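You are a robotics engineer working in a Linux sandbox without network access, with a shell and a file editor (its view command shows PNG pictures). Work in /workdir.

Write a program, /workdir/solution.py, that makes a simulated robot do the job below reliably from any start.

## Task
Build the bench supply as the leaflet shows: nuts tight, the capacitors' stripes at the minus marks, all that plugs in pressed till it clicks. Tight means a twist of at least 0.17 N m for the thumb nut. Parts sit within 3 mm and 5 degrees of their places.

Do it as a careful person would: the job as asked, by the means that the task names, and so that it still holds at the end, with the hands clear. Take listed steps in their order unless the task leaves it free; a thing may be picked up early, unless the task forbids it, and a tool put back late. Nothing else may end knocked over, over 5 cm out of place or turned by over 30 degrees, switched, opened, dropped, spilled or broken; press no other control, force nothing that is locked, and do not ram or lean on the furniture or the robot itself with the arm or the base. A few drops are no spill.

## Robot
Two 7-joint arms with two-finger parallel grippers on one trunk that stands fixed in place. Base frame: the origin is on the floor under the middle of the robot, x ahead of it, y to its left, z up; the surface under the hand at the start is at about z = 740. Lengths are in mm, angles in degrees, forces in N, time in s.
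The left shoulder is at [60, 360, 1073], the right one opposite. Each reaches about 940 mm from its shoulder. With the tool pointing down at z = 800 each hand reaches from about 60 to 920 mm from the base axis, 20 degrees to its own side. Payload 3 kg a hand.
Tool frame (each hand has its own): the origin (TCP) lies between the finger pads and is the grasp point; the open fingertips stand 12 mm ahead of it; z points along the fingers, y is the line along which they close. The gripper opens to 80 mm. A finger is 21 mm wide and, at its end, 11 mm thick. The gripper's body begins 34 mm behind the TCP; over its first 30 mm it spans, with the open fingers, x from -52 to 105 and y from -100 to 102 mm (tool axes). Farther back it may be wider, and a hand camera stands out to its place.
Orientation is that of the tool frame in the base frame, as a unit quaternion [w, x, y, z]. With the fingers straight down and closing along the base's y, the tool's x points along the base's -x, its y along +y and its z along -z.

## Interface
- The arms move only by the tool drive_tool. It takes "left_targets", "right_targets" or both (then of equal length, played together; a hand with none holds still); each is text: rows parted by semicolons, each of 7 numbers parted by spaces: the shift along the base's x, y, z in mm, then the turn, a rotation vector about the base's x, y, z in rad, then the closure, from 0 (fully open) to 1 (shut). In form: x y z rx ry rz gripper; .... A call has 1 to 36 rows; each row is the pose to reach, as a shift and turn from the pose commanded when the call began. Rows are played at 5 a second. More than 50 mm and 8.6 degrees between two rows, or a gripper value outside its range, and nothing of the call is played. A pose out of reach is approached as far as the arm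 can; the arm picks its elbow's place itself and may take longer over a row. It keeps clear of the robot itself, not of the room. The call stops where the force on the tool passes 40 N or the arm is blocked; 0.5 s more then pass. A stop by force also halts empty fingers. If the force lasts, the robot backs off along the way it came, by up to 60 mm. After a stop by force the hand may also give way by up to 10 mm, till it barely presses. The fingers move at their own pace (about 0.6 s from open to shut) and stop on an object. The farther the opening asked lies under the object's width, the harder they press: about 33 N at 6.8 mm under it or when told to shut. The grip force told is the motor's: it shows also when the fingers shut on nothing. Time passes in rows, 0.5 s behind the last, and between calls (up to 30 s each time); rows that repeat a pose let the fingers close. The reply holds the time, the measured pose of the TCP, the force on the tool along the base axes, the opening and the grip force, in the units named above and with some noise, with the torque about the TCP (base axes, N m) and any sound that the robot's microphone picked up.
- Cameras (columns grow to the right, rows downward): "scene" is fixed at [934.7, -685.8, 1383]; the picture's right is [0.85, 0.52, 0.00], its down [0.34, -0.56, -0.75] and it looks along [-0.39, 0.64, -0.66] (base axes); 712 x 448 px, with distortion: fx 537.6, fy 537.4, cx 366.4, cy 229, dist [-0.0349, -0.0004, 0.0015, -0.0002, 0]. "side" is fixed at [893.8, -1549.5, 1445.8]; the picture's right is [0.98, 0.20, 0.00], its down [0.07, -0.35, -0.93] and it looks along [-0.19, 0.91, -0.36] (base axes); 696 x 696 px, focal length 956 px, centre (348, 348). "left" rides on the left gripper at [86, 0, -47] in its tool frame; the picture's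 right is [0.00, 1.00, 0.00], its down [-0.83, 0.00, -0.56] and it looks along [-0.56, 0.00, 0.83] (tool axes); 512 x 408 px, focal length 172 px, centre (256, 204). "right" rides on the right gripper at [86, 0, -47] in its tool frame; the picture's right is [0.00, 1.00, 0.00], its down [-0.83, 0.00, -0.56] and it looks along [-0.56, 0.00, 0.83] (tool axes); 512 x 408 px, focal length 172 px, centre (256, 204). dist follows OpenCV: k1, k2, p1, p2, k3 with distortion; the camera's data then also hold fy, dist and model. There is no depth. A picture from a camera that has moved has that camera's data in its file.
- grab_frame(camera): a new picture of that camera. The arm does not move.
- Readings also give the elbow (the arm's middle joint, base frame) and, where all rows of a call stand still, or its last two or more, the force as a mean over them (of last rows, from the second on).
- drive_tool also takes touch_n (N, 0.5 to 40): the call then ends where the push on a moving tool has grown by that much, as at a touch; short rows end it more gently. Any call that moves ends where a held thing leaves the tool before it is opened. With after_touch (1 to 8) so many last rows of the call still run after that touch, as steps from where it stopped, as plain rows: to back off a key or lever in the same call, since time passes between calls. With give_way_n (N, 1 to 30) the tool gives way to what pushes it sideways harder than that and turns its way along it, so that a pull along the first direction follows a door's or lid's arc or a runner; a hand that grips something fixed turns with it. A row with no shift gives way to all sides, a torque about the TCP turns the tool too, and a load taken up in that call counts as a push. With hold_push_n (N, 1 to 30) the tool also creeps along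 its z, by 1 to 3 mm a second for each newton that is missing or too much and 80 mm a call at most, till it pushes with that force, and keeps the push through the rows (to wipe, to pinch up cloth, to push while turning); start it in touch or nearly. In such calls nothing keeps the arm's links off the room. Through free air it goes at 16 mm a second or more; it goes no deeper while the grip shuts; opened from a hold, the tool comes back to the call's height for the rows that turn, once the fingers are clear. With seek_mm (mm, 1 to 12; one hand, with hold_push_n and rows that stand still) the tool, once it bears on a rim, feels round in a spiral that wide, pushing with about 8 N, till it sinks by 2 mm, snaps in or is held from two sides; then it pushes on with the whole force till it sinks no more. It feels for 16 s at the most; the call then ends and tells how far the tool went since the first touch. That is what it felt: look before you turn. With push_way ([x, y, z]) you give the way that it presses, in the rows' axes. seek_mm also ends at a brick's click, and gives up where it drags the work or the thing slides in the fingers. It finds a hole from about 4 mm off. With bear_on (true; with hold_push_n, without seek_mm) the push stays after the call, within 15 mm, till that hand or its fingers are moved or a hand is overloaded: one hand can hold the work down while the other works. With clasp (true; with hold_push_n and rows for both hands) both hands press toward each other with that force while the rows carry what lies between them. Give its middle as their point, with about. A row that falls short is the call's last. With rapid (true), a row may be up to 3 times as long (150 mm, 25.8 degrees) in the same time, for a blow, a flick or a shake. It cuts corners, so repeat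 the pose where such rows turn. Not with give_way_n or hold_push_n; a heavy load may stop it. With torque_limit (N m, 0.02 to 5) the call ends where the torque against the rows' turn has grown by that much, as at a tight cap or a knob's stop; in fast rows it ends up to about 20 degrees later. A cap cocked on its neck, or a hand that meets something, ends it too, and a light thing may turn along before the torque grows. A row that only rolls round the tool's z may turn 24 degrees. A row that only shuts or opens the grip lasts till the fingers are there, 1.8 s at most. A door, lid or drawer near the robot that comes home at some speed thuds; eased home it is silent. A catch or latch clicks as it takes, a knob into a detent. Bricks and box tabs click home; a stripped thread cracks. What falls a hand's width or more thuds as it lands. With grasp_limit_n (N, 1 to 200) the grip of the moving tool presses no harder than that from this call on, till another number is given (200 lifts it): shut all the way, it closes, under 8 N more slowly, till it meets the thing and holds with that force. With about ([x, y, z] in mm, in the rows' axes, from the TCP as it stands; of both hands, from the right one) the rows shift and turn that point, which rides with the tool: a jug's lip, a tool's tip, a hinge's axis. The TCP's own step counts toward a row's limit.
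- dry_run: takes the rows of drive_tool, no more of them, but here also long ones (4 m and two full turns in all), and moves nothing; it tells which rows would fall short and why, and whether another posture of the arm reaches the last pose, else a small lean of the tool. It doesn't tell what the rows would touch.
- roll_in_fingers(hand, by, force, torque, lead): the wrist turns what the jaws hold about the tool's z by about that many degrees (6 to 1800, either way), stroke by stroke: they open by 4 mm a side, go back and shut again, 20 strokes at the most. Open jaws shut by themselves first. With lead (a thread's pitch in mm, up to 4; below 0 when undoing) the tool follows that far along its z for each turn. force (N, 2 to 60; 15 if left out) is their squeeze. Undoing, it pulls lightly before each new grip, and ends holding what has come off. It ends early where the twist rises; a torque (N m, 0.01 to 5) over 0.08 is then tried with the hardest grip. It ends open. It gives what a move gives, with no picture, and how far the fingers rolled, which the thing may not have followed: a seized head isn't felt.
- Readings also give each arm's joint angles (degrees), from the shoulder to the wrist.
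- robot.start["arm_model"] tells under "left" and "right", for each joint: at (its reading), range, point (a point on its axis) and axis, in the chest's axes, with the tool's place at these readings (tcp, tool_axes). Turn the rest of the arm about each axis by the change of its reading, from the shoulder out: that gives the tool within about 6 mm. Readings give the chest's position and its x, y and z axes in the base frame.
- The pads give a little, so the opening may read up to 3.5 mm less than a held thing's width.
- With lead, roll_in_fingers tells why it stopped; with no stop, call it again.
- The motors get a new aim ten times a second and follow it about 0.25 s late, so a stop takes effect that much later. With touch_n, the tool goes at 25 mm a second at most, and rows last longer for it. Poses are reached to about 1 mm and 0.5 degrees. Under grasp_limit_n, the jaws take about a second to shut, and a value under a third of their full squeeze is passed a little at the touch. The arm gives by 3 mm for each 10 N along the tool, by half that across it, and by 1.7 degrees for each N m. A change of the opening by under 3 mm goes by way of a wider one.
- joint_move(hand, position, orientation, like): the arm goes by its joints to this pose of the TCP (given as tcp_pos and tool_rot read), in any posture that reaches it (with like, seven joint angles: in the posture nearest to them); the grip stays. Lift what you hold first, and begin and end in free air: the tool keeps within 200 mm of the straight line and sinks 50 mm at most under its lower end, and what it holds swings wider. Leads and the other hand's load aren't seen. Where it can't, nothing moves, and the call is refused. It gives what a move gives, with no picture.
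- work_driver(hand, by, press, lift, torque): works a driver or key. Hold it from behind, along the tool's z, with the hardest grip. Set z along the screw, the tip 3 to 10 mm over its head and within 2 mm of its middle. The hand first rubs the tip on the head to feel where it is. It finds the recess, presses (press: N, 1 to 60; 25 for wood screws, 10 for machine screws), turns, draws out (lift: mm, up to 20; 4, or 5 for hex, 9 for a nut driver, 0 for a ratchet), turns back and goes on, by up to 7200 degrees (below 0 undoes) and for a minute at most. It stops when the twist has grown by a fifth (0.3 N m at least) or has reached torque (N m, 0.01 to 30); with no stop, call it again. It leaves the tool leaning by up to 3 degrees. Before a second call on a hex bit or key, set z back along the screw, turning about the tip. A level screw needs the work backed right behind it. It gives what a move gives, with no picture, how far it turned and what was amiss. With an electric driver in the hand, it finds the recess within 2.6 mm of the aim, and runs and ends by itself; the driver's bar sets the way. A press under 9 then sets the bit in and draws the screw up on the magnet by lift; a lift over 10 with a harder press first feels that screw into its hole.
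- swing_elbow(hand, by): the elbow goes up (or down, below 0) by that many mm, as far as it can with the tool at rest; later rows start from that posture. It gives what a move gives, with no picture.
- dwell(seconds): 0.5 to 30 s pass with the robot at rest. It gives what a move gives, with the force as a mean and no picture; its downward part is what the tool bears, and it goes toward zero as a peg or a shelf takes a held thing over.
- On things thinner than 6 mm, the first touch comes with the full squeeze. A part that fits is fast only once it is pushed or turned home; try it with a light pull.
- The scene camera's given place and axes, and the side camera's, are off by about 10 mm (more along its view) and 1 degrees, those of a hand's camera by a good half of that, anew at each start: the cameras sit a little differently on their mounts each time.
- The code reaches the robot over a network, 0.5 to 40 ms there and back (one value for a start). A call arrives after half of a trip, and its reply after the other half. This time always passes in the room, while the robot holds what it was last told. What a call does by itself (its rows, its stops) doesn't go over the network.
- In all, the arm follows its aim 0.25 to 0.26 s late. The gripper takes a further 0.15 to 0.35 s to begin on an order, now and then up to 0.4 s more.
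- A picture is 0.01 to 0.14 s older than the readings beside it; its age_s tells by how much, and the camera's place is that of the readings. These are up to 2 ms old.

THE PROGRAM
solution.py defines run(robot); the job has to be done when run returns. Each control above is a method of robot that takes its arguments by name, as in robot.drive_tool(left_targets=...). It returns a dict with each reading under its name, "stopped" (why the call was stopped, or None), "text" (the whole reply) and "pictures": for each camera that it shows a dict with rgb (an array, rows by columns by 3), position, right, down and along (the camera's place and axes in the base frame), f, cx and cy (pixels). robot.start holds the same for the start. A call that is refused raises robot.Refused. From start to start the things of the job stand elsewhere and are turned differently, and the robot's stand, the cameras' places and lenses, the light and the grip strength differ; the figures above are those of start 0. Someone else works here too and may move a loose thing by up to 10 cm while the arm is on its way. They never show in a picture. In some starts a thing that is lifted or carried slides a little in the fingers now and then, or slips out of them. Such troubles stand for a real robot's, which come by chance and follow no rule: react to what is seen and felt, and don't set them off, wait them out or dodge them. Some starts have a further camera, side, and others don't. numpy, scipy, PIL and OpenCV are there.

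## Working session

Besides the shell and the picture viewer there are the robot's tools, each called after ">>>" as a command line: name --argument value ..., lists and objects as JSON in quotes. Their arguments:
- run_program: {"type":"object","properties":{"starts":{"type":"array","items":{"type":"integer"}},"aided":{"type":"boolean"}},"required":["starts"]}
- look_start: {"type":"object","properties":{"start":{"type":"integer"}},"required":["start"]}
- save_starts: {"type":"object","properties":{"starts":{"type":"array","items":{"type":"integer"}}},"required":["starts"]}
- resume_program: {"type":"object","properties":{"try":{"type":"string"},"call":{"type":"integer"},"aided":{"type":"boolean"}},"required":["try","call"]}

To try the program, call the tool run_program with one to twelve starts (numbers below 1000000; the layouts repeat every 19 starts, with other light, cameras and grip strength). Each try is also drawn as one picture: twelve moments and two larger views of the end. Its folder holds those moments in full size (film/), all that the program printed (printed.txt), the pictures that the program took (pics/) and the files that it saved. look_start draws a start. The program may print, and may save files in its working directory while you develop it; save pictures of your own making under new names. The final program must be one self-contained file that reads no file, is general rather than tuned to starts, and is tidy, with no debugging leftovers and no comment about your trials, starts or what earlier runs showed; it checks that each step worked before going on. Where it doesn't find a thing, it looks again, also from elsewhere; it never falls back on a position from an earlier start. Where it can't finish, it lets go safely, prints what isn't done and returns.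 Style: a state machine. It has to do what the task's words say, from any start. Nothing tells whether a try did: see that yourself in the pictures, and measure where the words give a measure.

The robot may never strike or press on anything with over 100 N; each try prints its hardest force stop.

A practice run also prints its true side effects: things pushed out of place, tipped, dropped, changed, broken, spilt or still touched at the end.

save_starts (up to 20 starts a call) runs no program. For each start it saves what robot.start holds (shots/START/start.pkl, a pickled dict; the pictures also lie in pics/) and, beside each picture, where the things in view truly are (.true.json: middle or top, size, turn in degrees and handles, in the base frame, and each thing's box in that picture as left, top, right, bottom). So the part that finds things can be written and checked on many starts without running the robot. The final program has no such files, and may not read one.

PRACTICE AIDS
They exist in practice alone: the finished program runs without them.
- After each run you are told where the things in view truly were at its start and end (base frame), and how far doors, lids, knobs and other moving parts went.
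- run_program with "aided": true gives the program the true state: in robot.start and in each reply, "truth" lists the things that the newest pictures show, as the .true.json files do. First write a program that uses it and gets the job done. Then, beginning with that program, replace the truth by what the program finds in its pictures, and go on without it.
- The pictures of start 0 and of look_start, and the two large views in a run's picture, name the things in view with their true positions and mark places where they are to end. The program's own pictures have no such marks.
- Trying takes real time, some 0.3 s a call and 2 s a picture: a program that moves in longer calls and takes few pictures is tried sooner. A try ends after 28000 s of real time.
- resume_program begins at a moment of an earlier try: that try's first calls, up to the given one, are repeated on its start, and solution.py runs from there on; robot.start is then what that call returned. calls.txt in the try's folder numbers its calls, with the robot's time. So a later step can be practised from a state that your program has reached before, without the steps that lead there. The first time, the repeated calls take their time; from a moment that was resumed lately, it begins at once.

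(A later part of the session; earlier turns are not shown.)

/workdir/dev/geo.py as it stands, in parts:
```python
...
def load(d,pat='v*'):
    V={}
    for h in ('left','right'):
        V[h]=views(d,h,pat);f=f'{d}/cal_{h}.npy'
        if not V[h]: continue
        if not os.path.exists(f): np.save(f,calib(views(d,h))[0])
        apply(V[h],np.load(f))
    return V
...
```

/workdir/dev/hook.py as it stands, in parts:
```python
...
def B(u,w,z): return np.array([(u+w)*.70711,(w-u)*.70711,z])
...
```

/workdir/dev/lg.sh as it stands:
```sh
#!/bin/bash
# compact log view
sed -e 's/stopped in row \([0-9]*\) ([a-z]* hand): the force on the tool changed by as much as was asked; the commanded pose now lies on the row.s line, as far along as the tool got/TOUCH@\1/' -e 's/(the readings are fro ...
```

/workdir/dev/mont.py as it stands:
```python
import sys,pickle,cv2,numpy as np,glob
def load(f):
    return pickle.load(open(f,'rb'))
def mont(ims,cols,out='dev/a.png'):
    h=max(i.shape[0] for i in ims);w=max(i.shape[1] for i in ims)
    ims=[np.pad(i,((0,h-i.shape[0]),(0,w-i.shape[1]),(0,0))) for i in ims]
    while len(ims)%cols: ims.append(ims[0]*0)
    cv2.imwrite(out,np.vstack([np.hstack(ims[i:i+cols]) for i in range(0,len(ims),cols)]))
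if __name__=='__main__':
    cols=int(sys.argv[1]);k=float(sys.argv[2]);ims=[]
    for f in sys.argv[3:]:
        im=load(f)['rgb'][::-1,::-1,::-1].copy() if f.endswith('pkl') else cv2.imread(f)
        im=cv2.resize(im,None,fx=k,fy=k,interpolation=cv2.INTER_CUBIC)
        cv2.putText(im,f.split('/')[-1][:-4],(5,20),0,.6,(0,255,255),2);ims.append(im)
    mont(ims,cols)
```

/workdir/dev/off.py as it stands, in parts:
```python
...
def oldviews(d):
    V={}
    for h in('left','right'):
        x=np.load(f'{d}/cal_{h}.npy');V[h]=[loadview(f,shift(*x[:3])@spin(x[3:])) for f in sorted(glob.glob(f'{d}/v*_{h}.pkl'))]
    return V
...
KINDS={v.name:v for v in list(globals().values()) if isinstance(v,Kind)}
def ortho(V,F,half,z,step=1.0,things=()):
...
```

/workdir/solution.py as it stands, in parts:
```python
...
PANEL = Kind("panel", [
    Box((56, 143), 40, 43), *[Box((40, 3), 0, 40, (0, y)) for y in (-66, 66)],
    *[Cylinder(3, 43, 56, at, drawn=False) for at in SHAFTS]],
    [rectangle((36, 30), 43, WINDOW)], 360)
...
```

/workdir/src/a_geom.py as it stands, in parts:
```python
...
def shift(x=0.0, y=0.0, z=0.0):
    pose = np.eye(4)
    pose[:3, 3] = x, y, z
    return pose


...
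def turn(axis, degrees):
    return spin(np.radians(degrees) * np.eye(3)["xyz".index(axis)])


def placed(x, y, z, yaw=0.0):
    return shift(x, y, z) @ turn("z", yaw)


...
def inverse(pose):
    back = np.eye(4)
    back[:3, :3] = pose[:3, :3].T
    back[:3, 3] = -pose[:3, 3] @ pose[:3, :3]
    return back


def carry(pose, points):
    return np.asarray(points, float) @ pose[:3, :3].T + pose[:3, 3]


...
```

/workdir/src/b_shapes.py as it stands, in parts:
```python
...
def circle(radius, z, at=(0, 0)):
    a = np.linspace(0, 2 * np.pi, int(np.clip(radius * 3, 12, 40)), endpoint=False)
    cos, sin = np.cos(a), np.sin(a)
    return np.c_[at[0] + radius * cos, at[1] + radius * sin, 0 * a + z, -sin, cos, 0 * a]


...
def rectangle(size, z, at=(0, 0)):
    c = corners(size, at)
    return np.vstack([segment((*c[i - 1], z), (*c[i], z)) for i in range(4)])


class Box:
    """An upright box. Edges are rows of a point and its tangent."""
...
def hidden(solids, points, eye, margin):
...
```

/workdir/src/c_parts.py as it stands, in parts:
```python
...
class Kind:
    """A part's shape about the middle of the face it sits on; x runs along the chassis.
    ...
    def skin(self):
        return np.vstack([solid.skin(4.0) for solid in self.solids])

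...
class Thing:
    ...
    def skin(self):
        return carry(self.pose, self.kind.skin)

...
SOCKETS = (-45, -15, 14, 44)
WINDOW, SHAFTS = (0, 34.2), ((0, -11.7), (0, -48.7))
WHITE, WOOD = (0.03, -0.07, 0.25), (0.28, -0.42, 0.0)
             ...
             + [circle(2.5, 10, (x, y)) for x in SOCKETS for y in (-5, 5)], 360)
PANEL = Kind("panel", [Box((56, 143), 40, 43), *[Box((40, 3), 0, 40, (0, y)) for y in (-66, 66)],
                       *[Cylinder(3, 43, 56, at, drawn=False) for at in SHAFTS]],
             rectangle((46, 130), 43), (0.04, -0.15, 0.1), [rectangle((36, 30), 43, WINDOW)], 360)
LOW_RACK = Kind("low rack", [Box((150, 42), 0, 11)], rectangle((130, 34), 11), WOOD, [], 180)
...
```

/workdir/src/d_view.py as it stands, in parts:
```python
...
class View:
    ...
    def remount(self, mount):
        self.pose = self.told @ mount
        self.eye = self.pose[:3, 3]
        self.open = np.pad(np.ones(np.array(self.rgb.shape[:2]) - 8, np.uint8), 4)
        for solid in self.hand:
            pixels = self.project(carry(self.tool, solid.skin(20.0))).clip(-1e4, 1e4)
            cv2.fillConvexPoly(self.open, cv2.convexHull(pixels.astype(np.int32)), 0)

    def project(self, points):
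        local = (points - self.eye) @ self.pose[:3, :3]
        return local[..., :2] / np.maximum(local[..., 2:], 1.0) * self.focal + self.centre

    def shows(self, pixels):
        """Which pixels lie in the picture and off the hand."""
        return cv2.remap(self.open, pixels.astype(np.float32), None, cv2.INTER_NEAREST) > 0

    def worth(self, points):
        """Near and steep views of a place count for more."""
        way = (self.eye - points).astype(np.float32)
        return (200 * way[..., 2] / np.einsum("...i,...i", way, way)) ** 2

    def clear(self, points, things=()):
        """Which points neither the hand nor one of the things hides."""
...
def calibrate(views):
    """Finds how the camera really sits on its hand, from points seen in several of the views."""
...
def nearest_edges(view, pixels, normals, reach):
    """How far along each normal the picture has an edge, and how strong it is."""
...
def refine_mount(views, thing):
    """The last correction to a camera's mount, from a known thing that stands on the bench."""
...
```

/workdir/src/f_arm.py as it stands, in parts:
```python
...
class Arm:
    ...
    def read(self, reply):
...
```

View /workdir/dev/a.png

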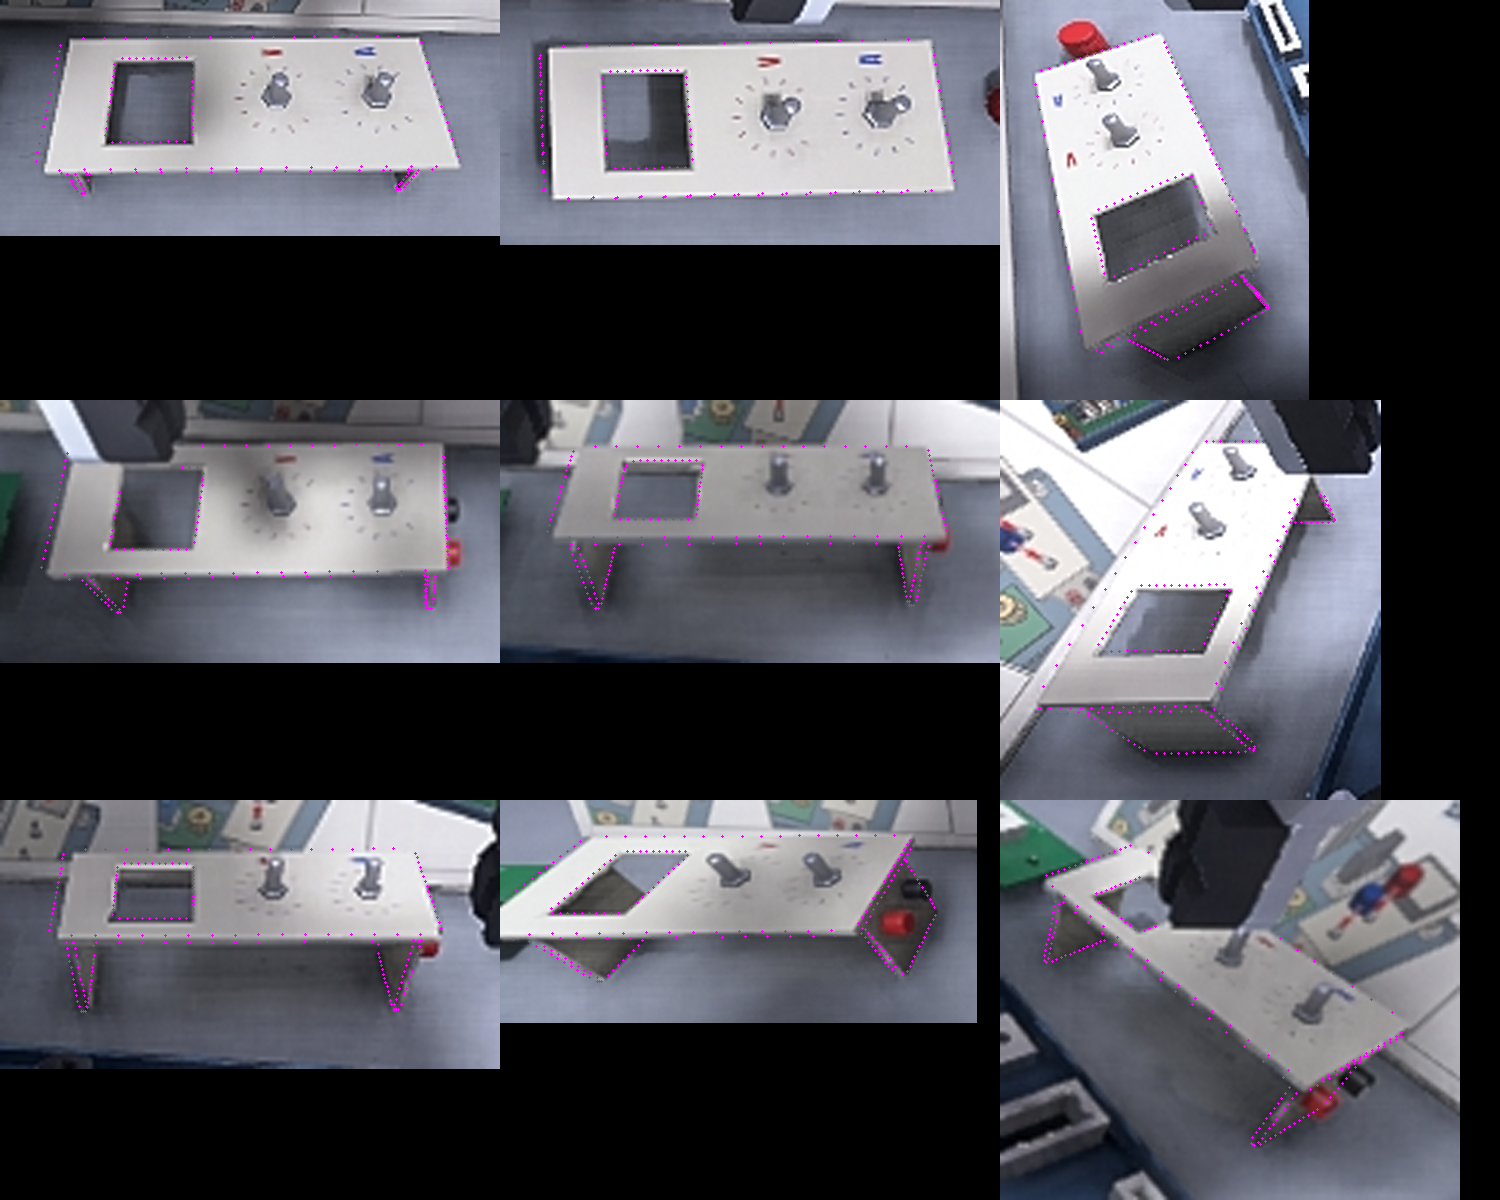

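```bash
cd /workdir; cat > /tmp/a.py <<'E'
exec(open('/workdir/dev/off.py').read())
def build(p):
    L,Wd,ly,lw,wy,wx_,wy_,s0,s1,zt,wx=p
    return Kind('p',[Box((Wd,L),40,zt),*[Box((lw,3),0,40,(0,y)) for y in(-ly,ly)]],rectangle((46,130),43),(0,0,0),[rectangle((wx_,wy_),zt,(wx,wy)),circle(2.9,56,(0,s0)),circle(2.9,56,(0,s1))],360)
for run in('005_start13','005_start17','005_start4','005_start18','005_start8'):
    VV=oldviews('runs/'+run)
    T=[Thing(KINDS[n],p) for n,p in pickle.load(open('/tmp/th_%s.pkl'%run,'rb'))]
    for h in VV:
        d=refine_mount(VV[h][:10],T[0])
        for v in VV[h]: v.remount(inverse(v.told)@v.pose@d)
    V=VV['left']+VV['right']
    P=[t for t in T if t.kind is PANEL][0]
    V=sorted(V,key=lambda v:-v.worth(P.pose[:3,3])*v.clear(P.skin(),[]).mean())[:8]
    x=np.r_[140,56,65,40,35.5,36,30,-10.3,-47.3,43,0,0,-1.5,0]
    def pts(x,v):
        k=build(x[:11]);e=np.vstack([s.lines for s in k.solids]+k.marks);return k,e,P.pose@placed(x[11],x[12],0,x[13])
    for reach in(2.5,2,1.5,1.5):
        J=[];E_=[];S=[]
        for v in V:
            k,e,pose=pts(x,v);p3=carry(pose,e[:,:3]);px=v.project(p3);tg=v.project(carry(pose,e[:,:3]+.1*e[:,3:]))-px;ln=np.linalg.norm(tg,axis=1)
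            keep=~hidden(k.solids,e[:,:3],carry(inverse(pose),v.eye),-.25)&v.clear(p3)&(ln>.015)&(abs(e[:,2]-40)>.1)
            n=(tg[:,::-1]*(1,-1)/ln[:,None])[keep];er,st=nearest_edges(v,px[keep],n,reach);j=[]
            for u in np.eye(len(x)):
                k2,e2,p2=pts(x+.001*u,v)
                j.append(((v.project(carry(p2,e2[:,:3]))-px)[keep]*n).sum(1)/.001 if len(e2)==len(e) else 0*er)
            J.append(np.array(j).T);E_.append(er);S.append(st)
        J=np.vstack(J);E_=np.concatenate(E_);tr=np.clip((np.concatenate(S)-8)/25,0,1);d=0*x
        for _ in range(6):
            w=tr/(1+((E_-J@d)/(.3*reach))**2)**2;d=np.linalg.solve(J.T@(J*w[:,None])+.1*np.eye(len(x)),J.T@(w*E_))
        x+=d
    print(run,x.round(1),np.mean(abs(E_-J@d)<.8).round(2))
E
python3 /tmp/a.py
```

```text
005_start13 [140.3  56.5  66.   39.2  36.1  35.9  30.3  -9.5 -46.6  42.8  -0.6   0.
  -1.5  -0.3] 0.91
005_start17 [ 1.409e+02  5.670e+01  6.610e+01  3.960e+01  3.600e+01  3.560e+01
  3.040e+01 -9.900e+00 -4.700e+01  4.240e+01 -5.000e-01  1.000e-01
 -1.100e+00 -5.000e-01] 0.87
005_start4 [ 1.405e+02  5.630e+01  6.610e+01  3.950e+01  3.590e+01  3.620e+01
  3.090e+01 -9.600e+00 -4.640e+01  4.290e+01 -7.000e-01  0.000e+00
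 -1.200e+00 -1.000e-01] 0.82
005_start18 [ 1.401e+02  5.670e+01  6.590e+01  3.890e+01  3.580e+01  3.560e+01
  3.030e+01 -9.900e+00 -4.690e+01  4.280e+01 -5.000e-01 -1.000e-01
 -1.200e+00 -3.000e-01] 0.83
005_start8 [140.1  57.   65.8  39.5  35.9  35.8  30.2  -9.7 -46.7  42.7  -0.4  -0.
  -0.8  -0.4] 0.83
```

```bash
cd /workdir; python3 - <<'E'
p='/workdir/src/c_parts.py'
s=open(p).read()
s=s.replace('WINDOW, SHAFTS = (0, 34.2), ((0, -11.7), (0, -48.7))','WINDOW, SHAFTS = (0, 36), ((0, -9.7), (0, -46.7))')
s=s.replace('Box((56, 143), 40, 43), *[Box((40, 3), 0, 40, (0, y)) for y in (-66, 66)]','Box((56.4, 140.3), 40, 42.8), *[Box((39.6, 3), 0, 40, (0, y)) for y in (-66, 66)]')
s=s.replace('[rectangle((36, 30), 43, WINDOW)], 360)','[rectangle((35.8, 30.3), 42.8, WINDOW)], 360)')
open(p,'w').write(s)
E
cat > /tmp/a.py <<'E'
exec(open('/workdir/dev/off.py').read())
ims=[]
for run in('005_start13','005_start8'):
    VV=oldviews('runs/'+run)
    P=np.vstack([calibrate(VV[h][:10])[1] for h in VV])
    F=shift(*B(550,480,740))@turn('z',-45)
    im=ortho(VV['right'][:10]+VV['left'][:10],F,(450,250),20,.6)
    Q=carry(inverse(F),P);print(len(Q))
    for q in Q[np.argsort(Q[:,2])]:
        if 6<q[2]<160:
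            c=cv2.applyColorMap(np.uint8([[q[2]*255/160]]),cv2.COLORMAP_JET)[0,0].tolist()
            cv2.circle(im,(int((q[0]+450)/.6),int((250-q[1])/.6)),2,c,-1)
    ims.append(im)
    r=Q[(Q[:,0]>300)&(Q[:,0]<400)&(Q[:,1]>-20)&(Q[:,1]<70)];print(np.percentile(r[:,2],[10,25,50,75,90]).round())
mont(ims,1)
E
python3 /tmp/a.py
```

```text
867
[ 8. 12. 45. 47. 50.]
909
[ 6. 10. 26. 45. 48.]
```

View /workdir/dev/a.png

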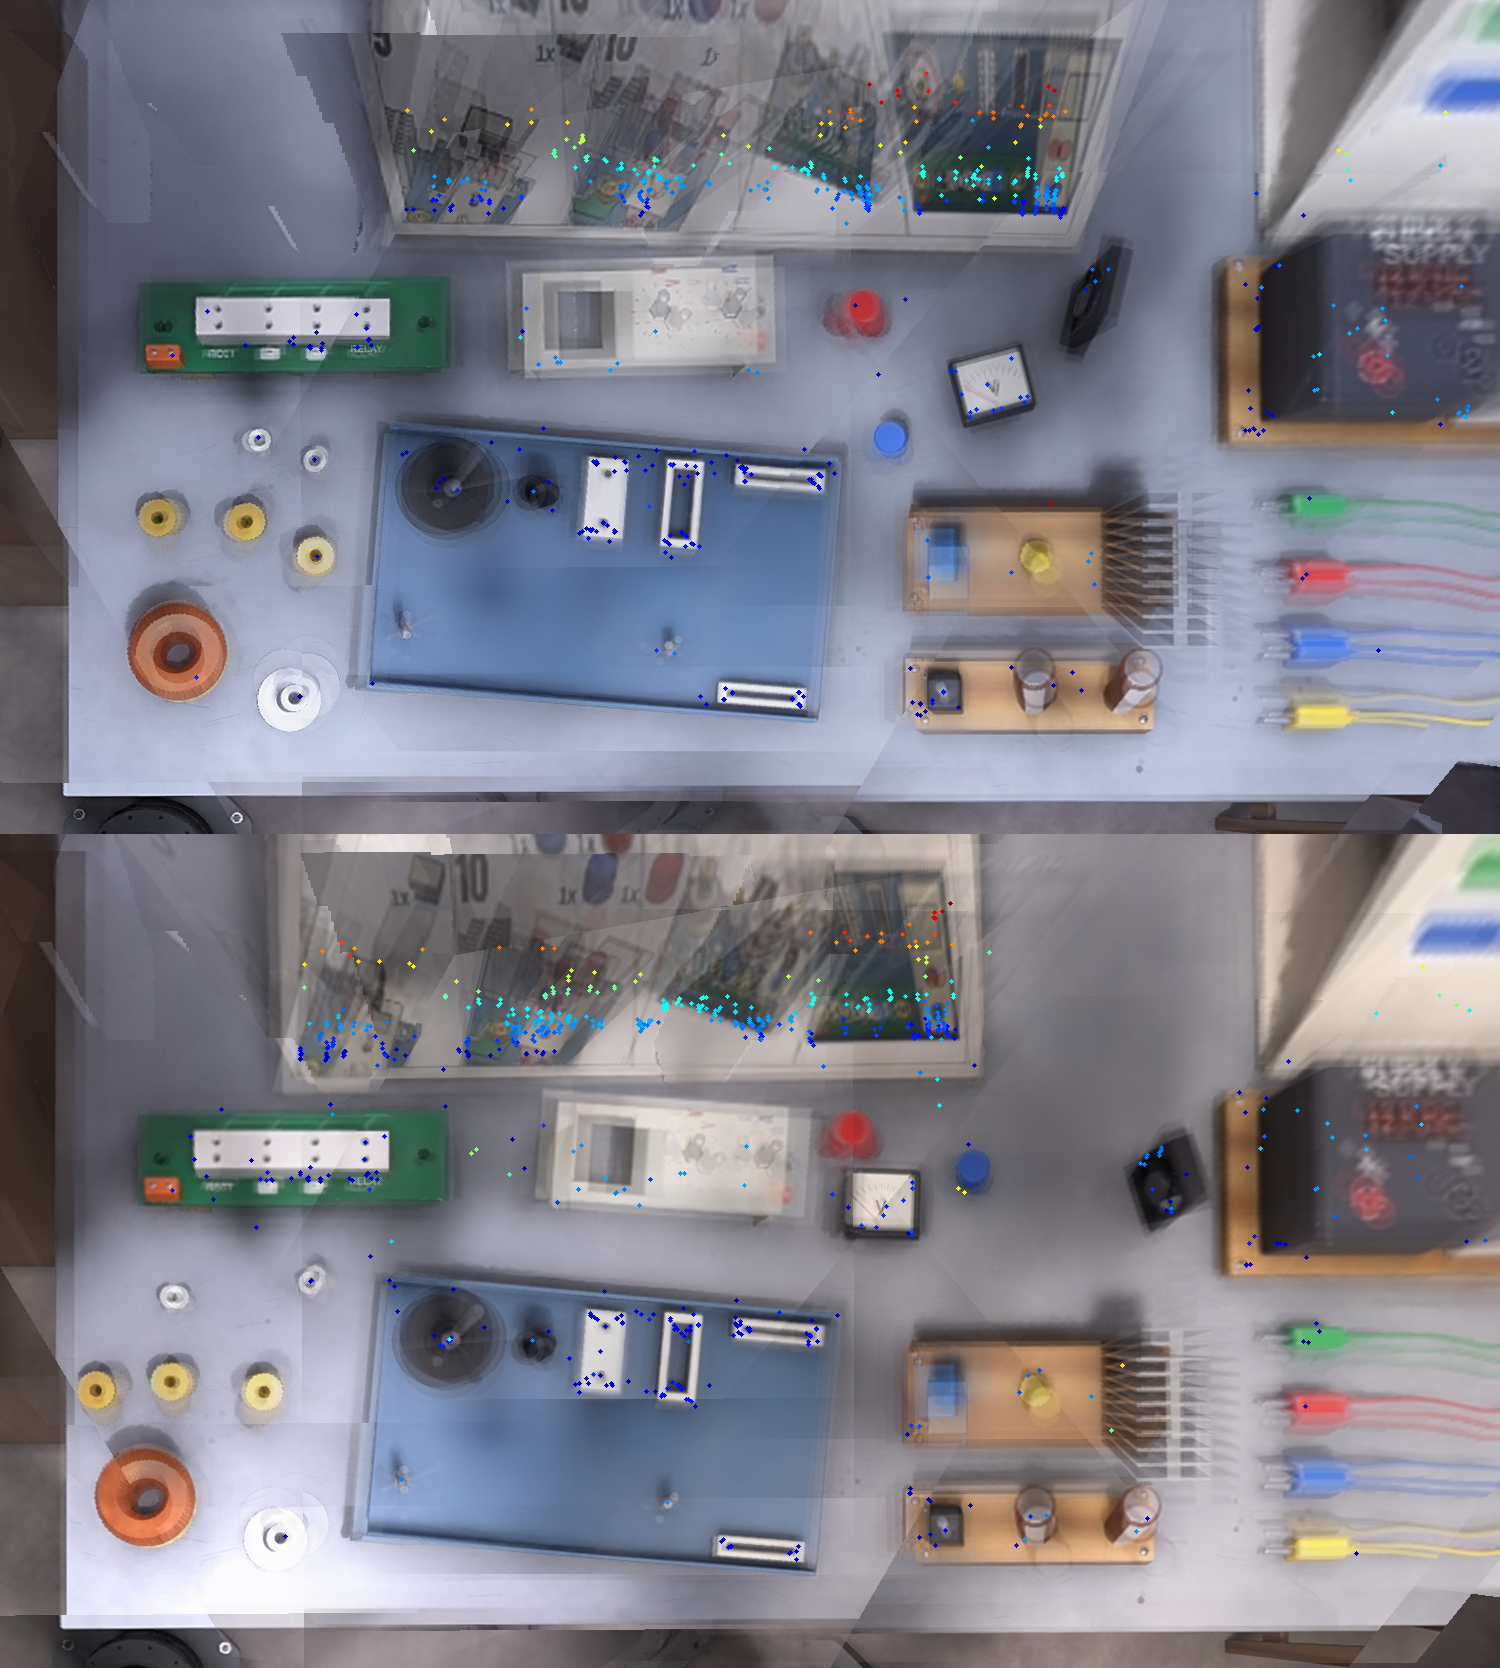

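```bash
cd /workdir; cat > /tmp/a.py <<'E'
exec(open('/workdir/dev/off.py').read())
ims=[]
run='005_start13'
VV=oldviews('runs/'+run);V=VV['right']
F=shift(*B(920,530,740))@turn('z',-45)
V=sorted(V,key=lambda v:-v.worth(F[:3,3])*v.shows(v.project(F[:3,3][None,None])).mean())[:4]
for z in(12,46):
  for v in V:
    im=ortho([v],F,(110,100),z,.5)
    for k in range(0,440,40): im[:6,k]=255;im[min(k,399),:6]=255
    ims.append(im)
mont(ims,4)
E
python3 /tmp/a.py
```

```text
(no output)
```

View /workdir/dev/a.png

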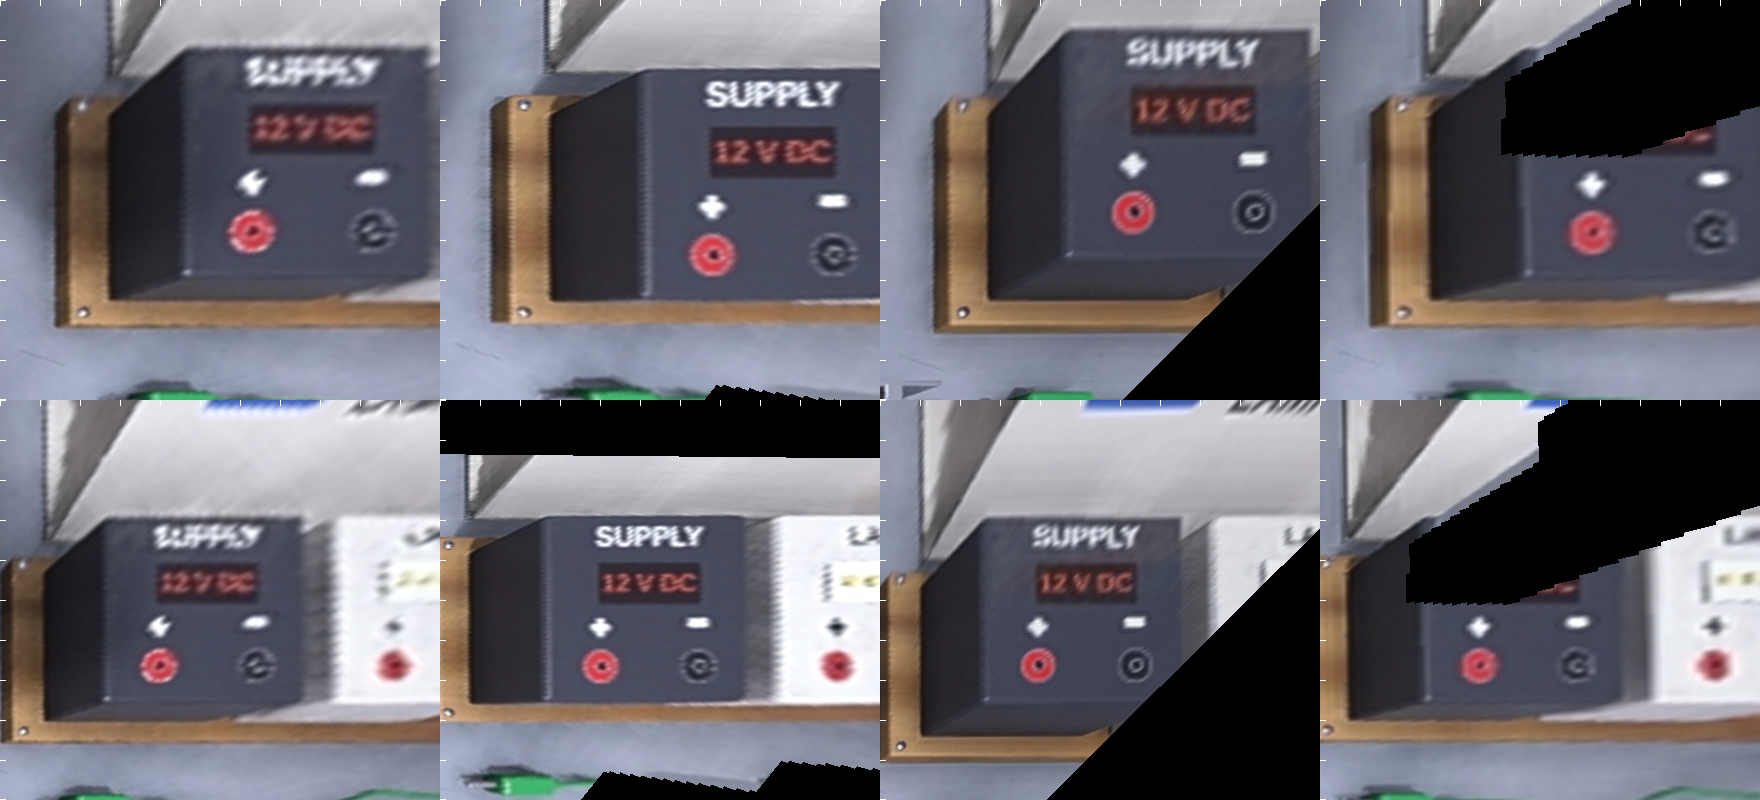

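```bash
cd /workdir; bash dev/lg.sh runs/013_start1/log.txt | awk '/refit heat sink/,0' | sed -e 's/ drive / /' -e 's/op \([0-9.]*\) g/op\1 g/' | grep -v "^inhand\|^refit\|^above\|SAVED" | cut -c1-210 | awk '/#4[4-9][0-9]|#5[0-7][0-9]|down|seek|placed/' | grep -E "touch_n: (8|14|20|28|36)|TOUCH|heard|seek|down|placed|left the" | head -90
```

```text
   #449 t=831 r n=8 last=[0.2, 0.4, -10.5] {touch_n: 4} -> 626.5 -27.3 53.9 F[0.4, 1.6, -0.1] M[-0.11, -0.06, 0.02] op49.5 g 43 heard: snap / stops so far: 1, the hardest at 40 N / TOUCH@8
down 4 err [-0.  -0.   0.5] [ 0.1  0.1 -0.2]
   #450 t=833 r n=6 last=[-0.0, 0.1, -5.9] {touch_n: 8} -> 626.5 -27.3 53.9 F[0.1, 0.8, 1.1] M[-0.1, -0.01, 0.02] op49.5 g 43 stops so far: 1, the hardest at 40 N / TOUCH@5
down 8 err [-0.1 -0.   0.5] [ 0.   0.2 -0.1]
   #451 t=835 r n=8 last=[-0.0, 0.1, -7.7] {touch_n: 14} -> 626.5 -27.3 53.9 F[0.9, 0.1, 1.0] M[-0.12, -0.01, 0.08] op49.5 g 43 stops so far: 1, the hardest at 40 N / TOUCH@7
down 14 err [-0.1 -0.   0.5] [ 0.   0.2 -0.1]
   #452 t=837 r n=10 last=[-0.0, 0.1, -9.5] {touch_n: 20} -> 626.5 -27.3 53.9 F[-0.1, 0.2, 0.4] M[0.01, -0.03, -0.02] op49.5 g 43 stops so far: 1, the hardest at 40 N / TOUCH@10
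down 20 err [-0.1 -0.1  0.5] [-0.1  0.2 -0.1]
   #453 t=840 r n=12 last=[-0.0, 0.1, -11.9] {touch_n: 28} -> 626.5 -27.3 53.8 F[-8.5, -6.2, 23.7] M[-0.19, 0.41, -0.25] op49.5 g 43 stops so far: 1, the hardest at 40 N
down 28 err [ 0.1 -0.   0.4] [ 0.  -0.1 -0.1]
   #454 t=843 r n=15 last=[-0.0, 0.1, -14.2] {touch_n: 36} -> 627.1 -28.0 47.6 F[-3.9, -1.9, 0.9] M[0.07, -0.12, -0.06] op49.5 g 43 stops so far: 2, the hardest at 41 N / stopped in row 12 (right hand): the for
down 36 err [ 1.2 -0.3 -5.8] [-0.1 -0.4 -0.6]
placed heat sink [ 1.8  0.5 -8.3] 0.72
   #475 t=869 r n=23 last=[-0.5, -0.0, -30.1] {touch_n: 4} -> 596.8 -1.5 75.5 F[-0.2, -0.2, -0.6] M[-0.03, -0.01, 0.02] op15.2 g 43 stops so far: 2, the hardest at 41 N / TOUCH@11
down 4 err [ 0.3 -0.1 18.6] [ 0.  -0.1 -0. ]
   #476 t=872 r n=24 last=[-0.2, 0.3, -24.0] {touch_n: 8} -> 596.7 -1.4 65.1 F[0.2, 0.2, 0.1] M[0.0, 0.0, -0.01] op15.2 g 43 stops so far: 2, the hardest at 41 N / TOUCH@15
down 8 err [ 0.2 -0.1  8.2] [ 0.  -0.1 -0. ]
   #477 t=875 r n=16 last=[-0.1, 0.2, -15.4] {touch_n: 14} -> 596.7 -1.4 56.7 F[-1.0, 0.2, 0.6] M[-0.04, -0.01, -0.01] op15.2 g 43 heard: snap / stops so far: 2, the hardest at 41 N / TOUCH@13
down 14 err [ 0.2 -0.1 -0.2] [-0.  -0.   0.2]
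   #478 t=878 r n=9 last=[-0.1, 0.2, -8.8] {touch_n: 20} -> 596.9 -1.3 56.7 F[-6.3, -7.1, 16.8] M[-0.17, 0.15, 0.01] op15.2 g 43 stops so far: 2, the hardest at 41 N
down 20 err [ 0.2  0.1 -0.2] [-0.2  0.1  0.2]
   #479 t=880 r n=12 last=[-0.3, 0.1, -11.2] {touch_n: 28} -> 597.3 -1.4 56.0 F[-3.2, -1.0, 4.2] M[-0.07, 0.04, -0.01] op15.2 g 43 stops so far: 3, the hardest at 42 N / stopped in row 11 (right hand): the forc
down 28 err [ 0.5  0.3 -0.9] [ 0.2  0.4 -0.3]
   #480 t=884 r n=13 last=[-0.7, 0.2, -12.9] {touch_n: 36} -> 597.2 -1.1 55.7 F[-10.6, -6.5, 27.8] M[-0.16, 0.22, 0.02] op15.2 g 44 stops so far: 3, the hardest at 42 N
down 36 err [ 0.4  0.4 -1.2] [-0.2 -0.1 -0.3]
placed fuse carrier [-0.6  0.4  0.9] 0.83
   #501 t=912 r n=13 last=[-0.2, 0.3, -16.4] {touch_n: 4} -> 658.2 -59.6 47.8 F[-0.3, -0.1, 0.4] M[-0.05, 0.0, -0.02] op11.1 g 43 stops so far: 3, the hardest at 42 N / TOUCH@13
down 4 err [ 0.1  0.3 -0.2] [ 0.1  0.2 -0.1]
   #502 t=914 r n=6 last=[-0.2, 0.0, -5.2] {touch_n: 8} -> 658.2 -59.6 47.8 F[-0.1, -0.6, 0.1] M[-0.01, 0.0, -0.03] op11.1 g 43 stops so far: 3, the hardest at 42 N / TOUCH@5
down 8 err [ 0.1  0.3 -0.2] [ 0.1  0.2 -0.1]
   #503 t=916 r n=8 last=[-0.2, 0.0, -7.0] {touch_n: 14} -> 658.2 -59.4 47.6 F[-1.2, -0.4, 13.2] M[0.01, 0.04, 0.02] op11.1 g 43 stops so far: 3, the hardest at 42 N
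down 14 err [ 0.3  0.3 -0.4] [ 0.  -0.4 -0.2]
   #504 t=918 r n=9 last=[-0.2, -0.2, -8.6] {touch_n: 20} -> 658.7 -59.9 47.8 F[-6.1, -2.2, 28.2] M[-0.07, 0.18, 0.05] op11.0 g 43 stops so far: 3, the hardest at 42 N
down 20 err [ 0.8  0.3 -0.2] [ 0.1 -0.   0.3]
   #505 t=920 r n=12 last=[-0.7, 0.3, -11.2] {touch_n: 28} -> 659.1 -60.1 47.8 F[-3.1, -0.8, 5.1] M[0.04, 0.01, 0.03] op11.1 g 43 stops so far: 4, the hardest at 44 N / stopped in row 8 (right hand): the force 
down 28 err [ 1.4  0.6 -0.2] [ 0.4 -0.2  0.2]
   #506 t=924 r n=14 last=[-1.1, 0.5, -13.6] {touch_n: 36} -> 659.1 -60.1 47.6 F[-6.4, -3.4, 28.3] M[-0.11, 0.14, -0.05] op11.1 g 43 stops so far: 4, the hardest at 44 N
down 36 err [ 1.4  0.7 -0.4] [ 0.5 -0.3 -0. ]
   #508 t=926 r n=2 last=[0.0, 0.0, 0.0]  -> 659.0 -60.1 47.8 F[-0.3, -0.7, 0.2] M[0.01, 0.01, -0.04] op21.0 g 0 heard: pop / stops so far: 4, the hardest at 44 N
placed fan [ 1.4  0.8 -0.5] 1.0
   #528 t=960 l n=10 last=[-0.3, -0.1, -12.3] {touch_n: 4} -> 714.7 -83.7 56.8 F[0.6, 0.1, 0.8] M[0.03, -0.02, 0.03] op17.7 g 43 stops so far: 4, the hardest at 44 N / TOUCH@9
down 4 err [-0.1  0.3  1.5] [-0.3 -0.2  0.1]
   #529 t=962 l n=7 last=[-0.2, -0.6, -6.6] {touch_n: 8} -> 715.0 -83.7 55.8 F[0.4, 0.9, -0.8] M[0.01, -0.07, 0.01] op17.7 g 43 heard: snap / stops so far: 4, the hardest at 44 N / TOUCH@6
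down 8 err [-0.   0.8  0.2] [-0.   0.   0.1]
   #530 t=964 l n=8 last=[-0.5, -0.6, -7.4] {touch_n: 14} -> 715.0 -83.7 55.7 F[0.5, 3.3, 11.5] M[0.07, 0.19, -0.08] op17.7 g 43 stops so far: 4, the hardest at 44 N
down 14 err [0.1 0.7 0.2] [-0.1 -0.1  0.1]
   #531 t=966 l n=10 last=[-0.5, -0.6, -9.1] {touch_n: 20} -> 715.1 -83.9 55.3 F[1.6, 0.6, 0.2] M[0.0, -0.02, 0.1] op17.7 g 44 stops so far: 4, the hardest at 44 N / TOUCH@10
down 20 err [ 0.4  0.7 -0.2] [-0.  -0.2  0.1]
   #532 t=969 l n=12 last=[-0.6, -0.4, -11.1] {touch_n: 28} -> 715.7 -84.2 55.1 F[-4.8, 5.5, 18.6] M[0.08, 0.17, -0.06] op17.7 g 43 heard: pop / stops so far: 4, the hardest at 44 N
down 28 err [ 1.1  0.9 -0.6] [ 0.1 -0.3  0.1]
   #533 t=972 l n=14 last=[-1.2, -0.1, -13.3] {touch_n: 36} -> 717.0 -85.3 51.8 F[-10.6, 8.3, 33.2] M[0.08, 0.01, -0.08] op17.7 g 43 stops so far: 4, the hardest at 44 N
down 36 err [ 3.1  1.  -4. ] [ 0.2 -0.5  0.2]
   #536 t=976 l n=3 last=[0.0, 0.0, 10.0]  -> 713.6 -84.7 40.7 F[0.8, 1.1, 2.4] M[-0.11, 0.09, 0.01] op27.9 g 0 heard: snap / stops so far: 4, the hardest at 44 N
placed panel [ 4.2  1.1 -4.4] 0.6
   #555 t=1007 r n=15 last=[-0.3, 0.3, -19.8] {touch_n: 4} -> 696.6 -102.6 80.5 F[-0.5, 0.3, 0.9] M[-0.03, -0.02, -0.01] op42.8 g 43 stops so far: 4, the hardest at 44 N / TOUCH@5
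down 4 err [-0.3  0.3 16.5] [ 0.1  0.4 -0. ]
   #556 t=1013 r n=3 last=[0.0, 0.0, 0.0] {hold_push_n: 8, seek_mm: 3, push_way: [0, 0, -1]} -> 699.0 -101.4 67.5 F[-0.6, 0.8, 1.2] M[0.0, 0.0, 0.03] op42.8 g 43 the right tool went since the first touch: [2.3,
seek err [0.8 3.  3.5] [ 0.3  0.1 -0.2]
   #557 t=1015 r n=10 last=[-2.5, -1.5, -8.9] {touch_n: 8} -> 698.9 -101.4 67.5 F[0.1, -0.6, 0.7] M[-0.03, -0.01, -0.02] op42.8 g 43 stops so far: 4, the hardest at 44 N / TOUCH@6
down 8 err [0.8 3.  3.5] [ 0.5 -0.  -0.1]
   #558 t=1017 r n=12 last=[-2.4, -1.5, -10.7] {touch_n: 14} -> 699.2 -101.3 67.5 F[1.5, 0.8, 1.2] M[-0.03, -0.06, 0.04] op42.8 g 43 stops so far: 4, the hardest at 44 N / TOUCH@10
down 14 err [1.  2.8 3.5] [-0.4 -0.  -0.1]
   #559 t=1020 r n=13 last=[-2.7, -1.6, -12.5] {touch_n: 20} -> 698.9 -101.4 67.5 F[0.2, 0.7, 2.0] M[0.0, 0.05, 0.02] op42.8 g 43 stops so far: 4, the hardest at 44 N / TOUCH@13
down 20 err [0.8 3.  3.5] [ 0.6 -0.1 -0.1]
   #560 t=1024 r n=16 last=[-2.4, -1.5, -14.9] {touch_n: 28} -> 698.9 -101.4 67.1 F[-2.7, 2.6, 26.6] M[0.08, 0.27, -0.03] op42.8 g 43 stops so far: 4, the hardest at 44 N
down 28 err [0.9 3.1 3.1] [ 0.8 -0.2 -0.1]
   #561 t=1027 r n=18 last=[-2.4, -1.5, -16.9] {touch_n: 36} -> 699.8 -101.4 67.3 F[-1.8, -0.2, 4.1] M[0.0, 0.11, -0.05] op42.8 g 43 stops so far: 5, the hardest at 44 N / stopped in row 11 (right hand): the fo
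down 36 err [1.5 3.6 3.3] [ 0.6 -0.1 -0.1]
placed meter [0.8 3.9 2. ] 1.0
down 4 err [ 0.6 -0.3 -2.5] [-0.1  0.1  0.2]
down 8 err [-0.2  0.1 -5.4] [-0.1  0.1  0.2]
down 14 err [-0.2 -0.  -7.7] [-0.2  0.1 -0.5]
down 20 err [-0.4 -0.6 -8.3] [ 0.4 -0.1  0.1]
down 28 err [  0.3   0.5 -11.9] [-0.1  0.1  0.1]
down 36 err [ -0.3  -0.3 -13.4] [-0.1  0.1  0.1]
placed red knob [ -1.3  -3.9 -14.2] 0.65
down 4 err [-0.1 -0.6 -1.6] [-0.2 -0.1  0.1]
down 8 err [-0.2 -0.8 -5.7] [-0.3 -0.  -0. ]
down 14 err [ 0.2 -0.1 -6.7] [ 0.1 -0.3  0. ]
down 20 err [-0.7  1.3 -8.9] [0.3 0.3 0.1]
down 28 err [  0.6  -1.3 -11.7] [-0.3 -0.   0.1]
down 36 err [  0.1   0.3 -13.8] [ 0.2 -0.2 -0.4]
placed blue knob [  3.1  -2.3 -13.9] 0.5
```

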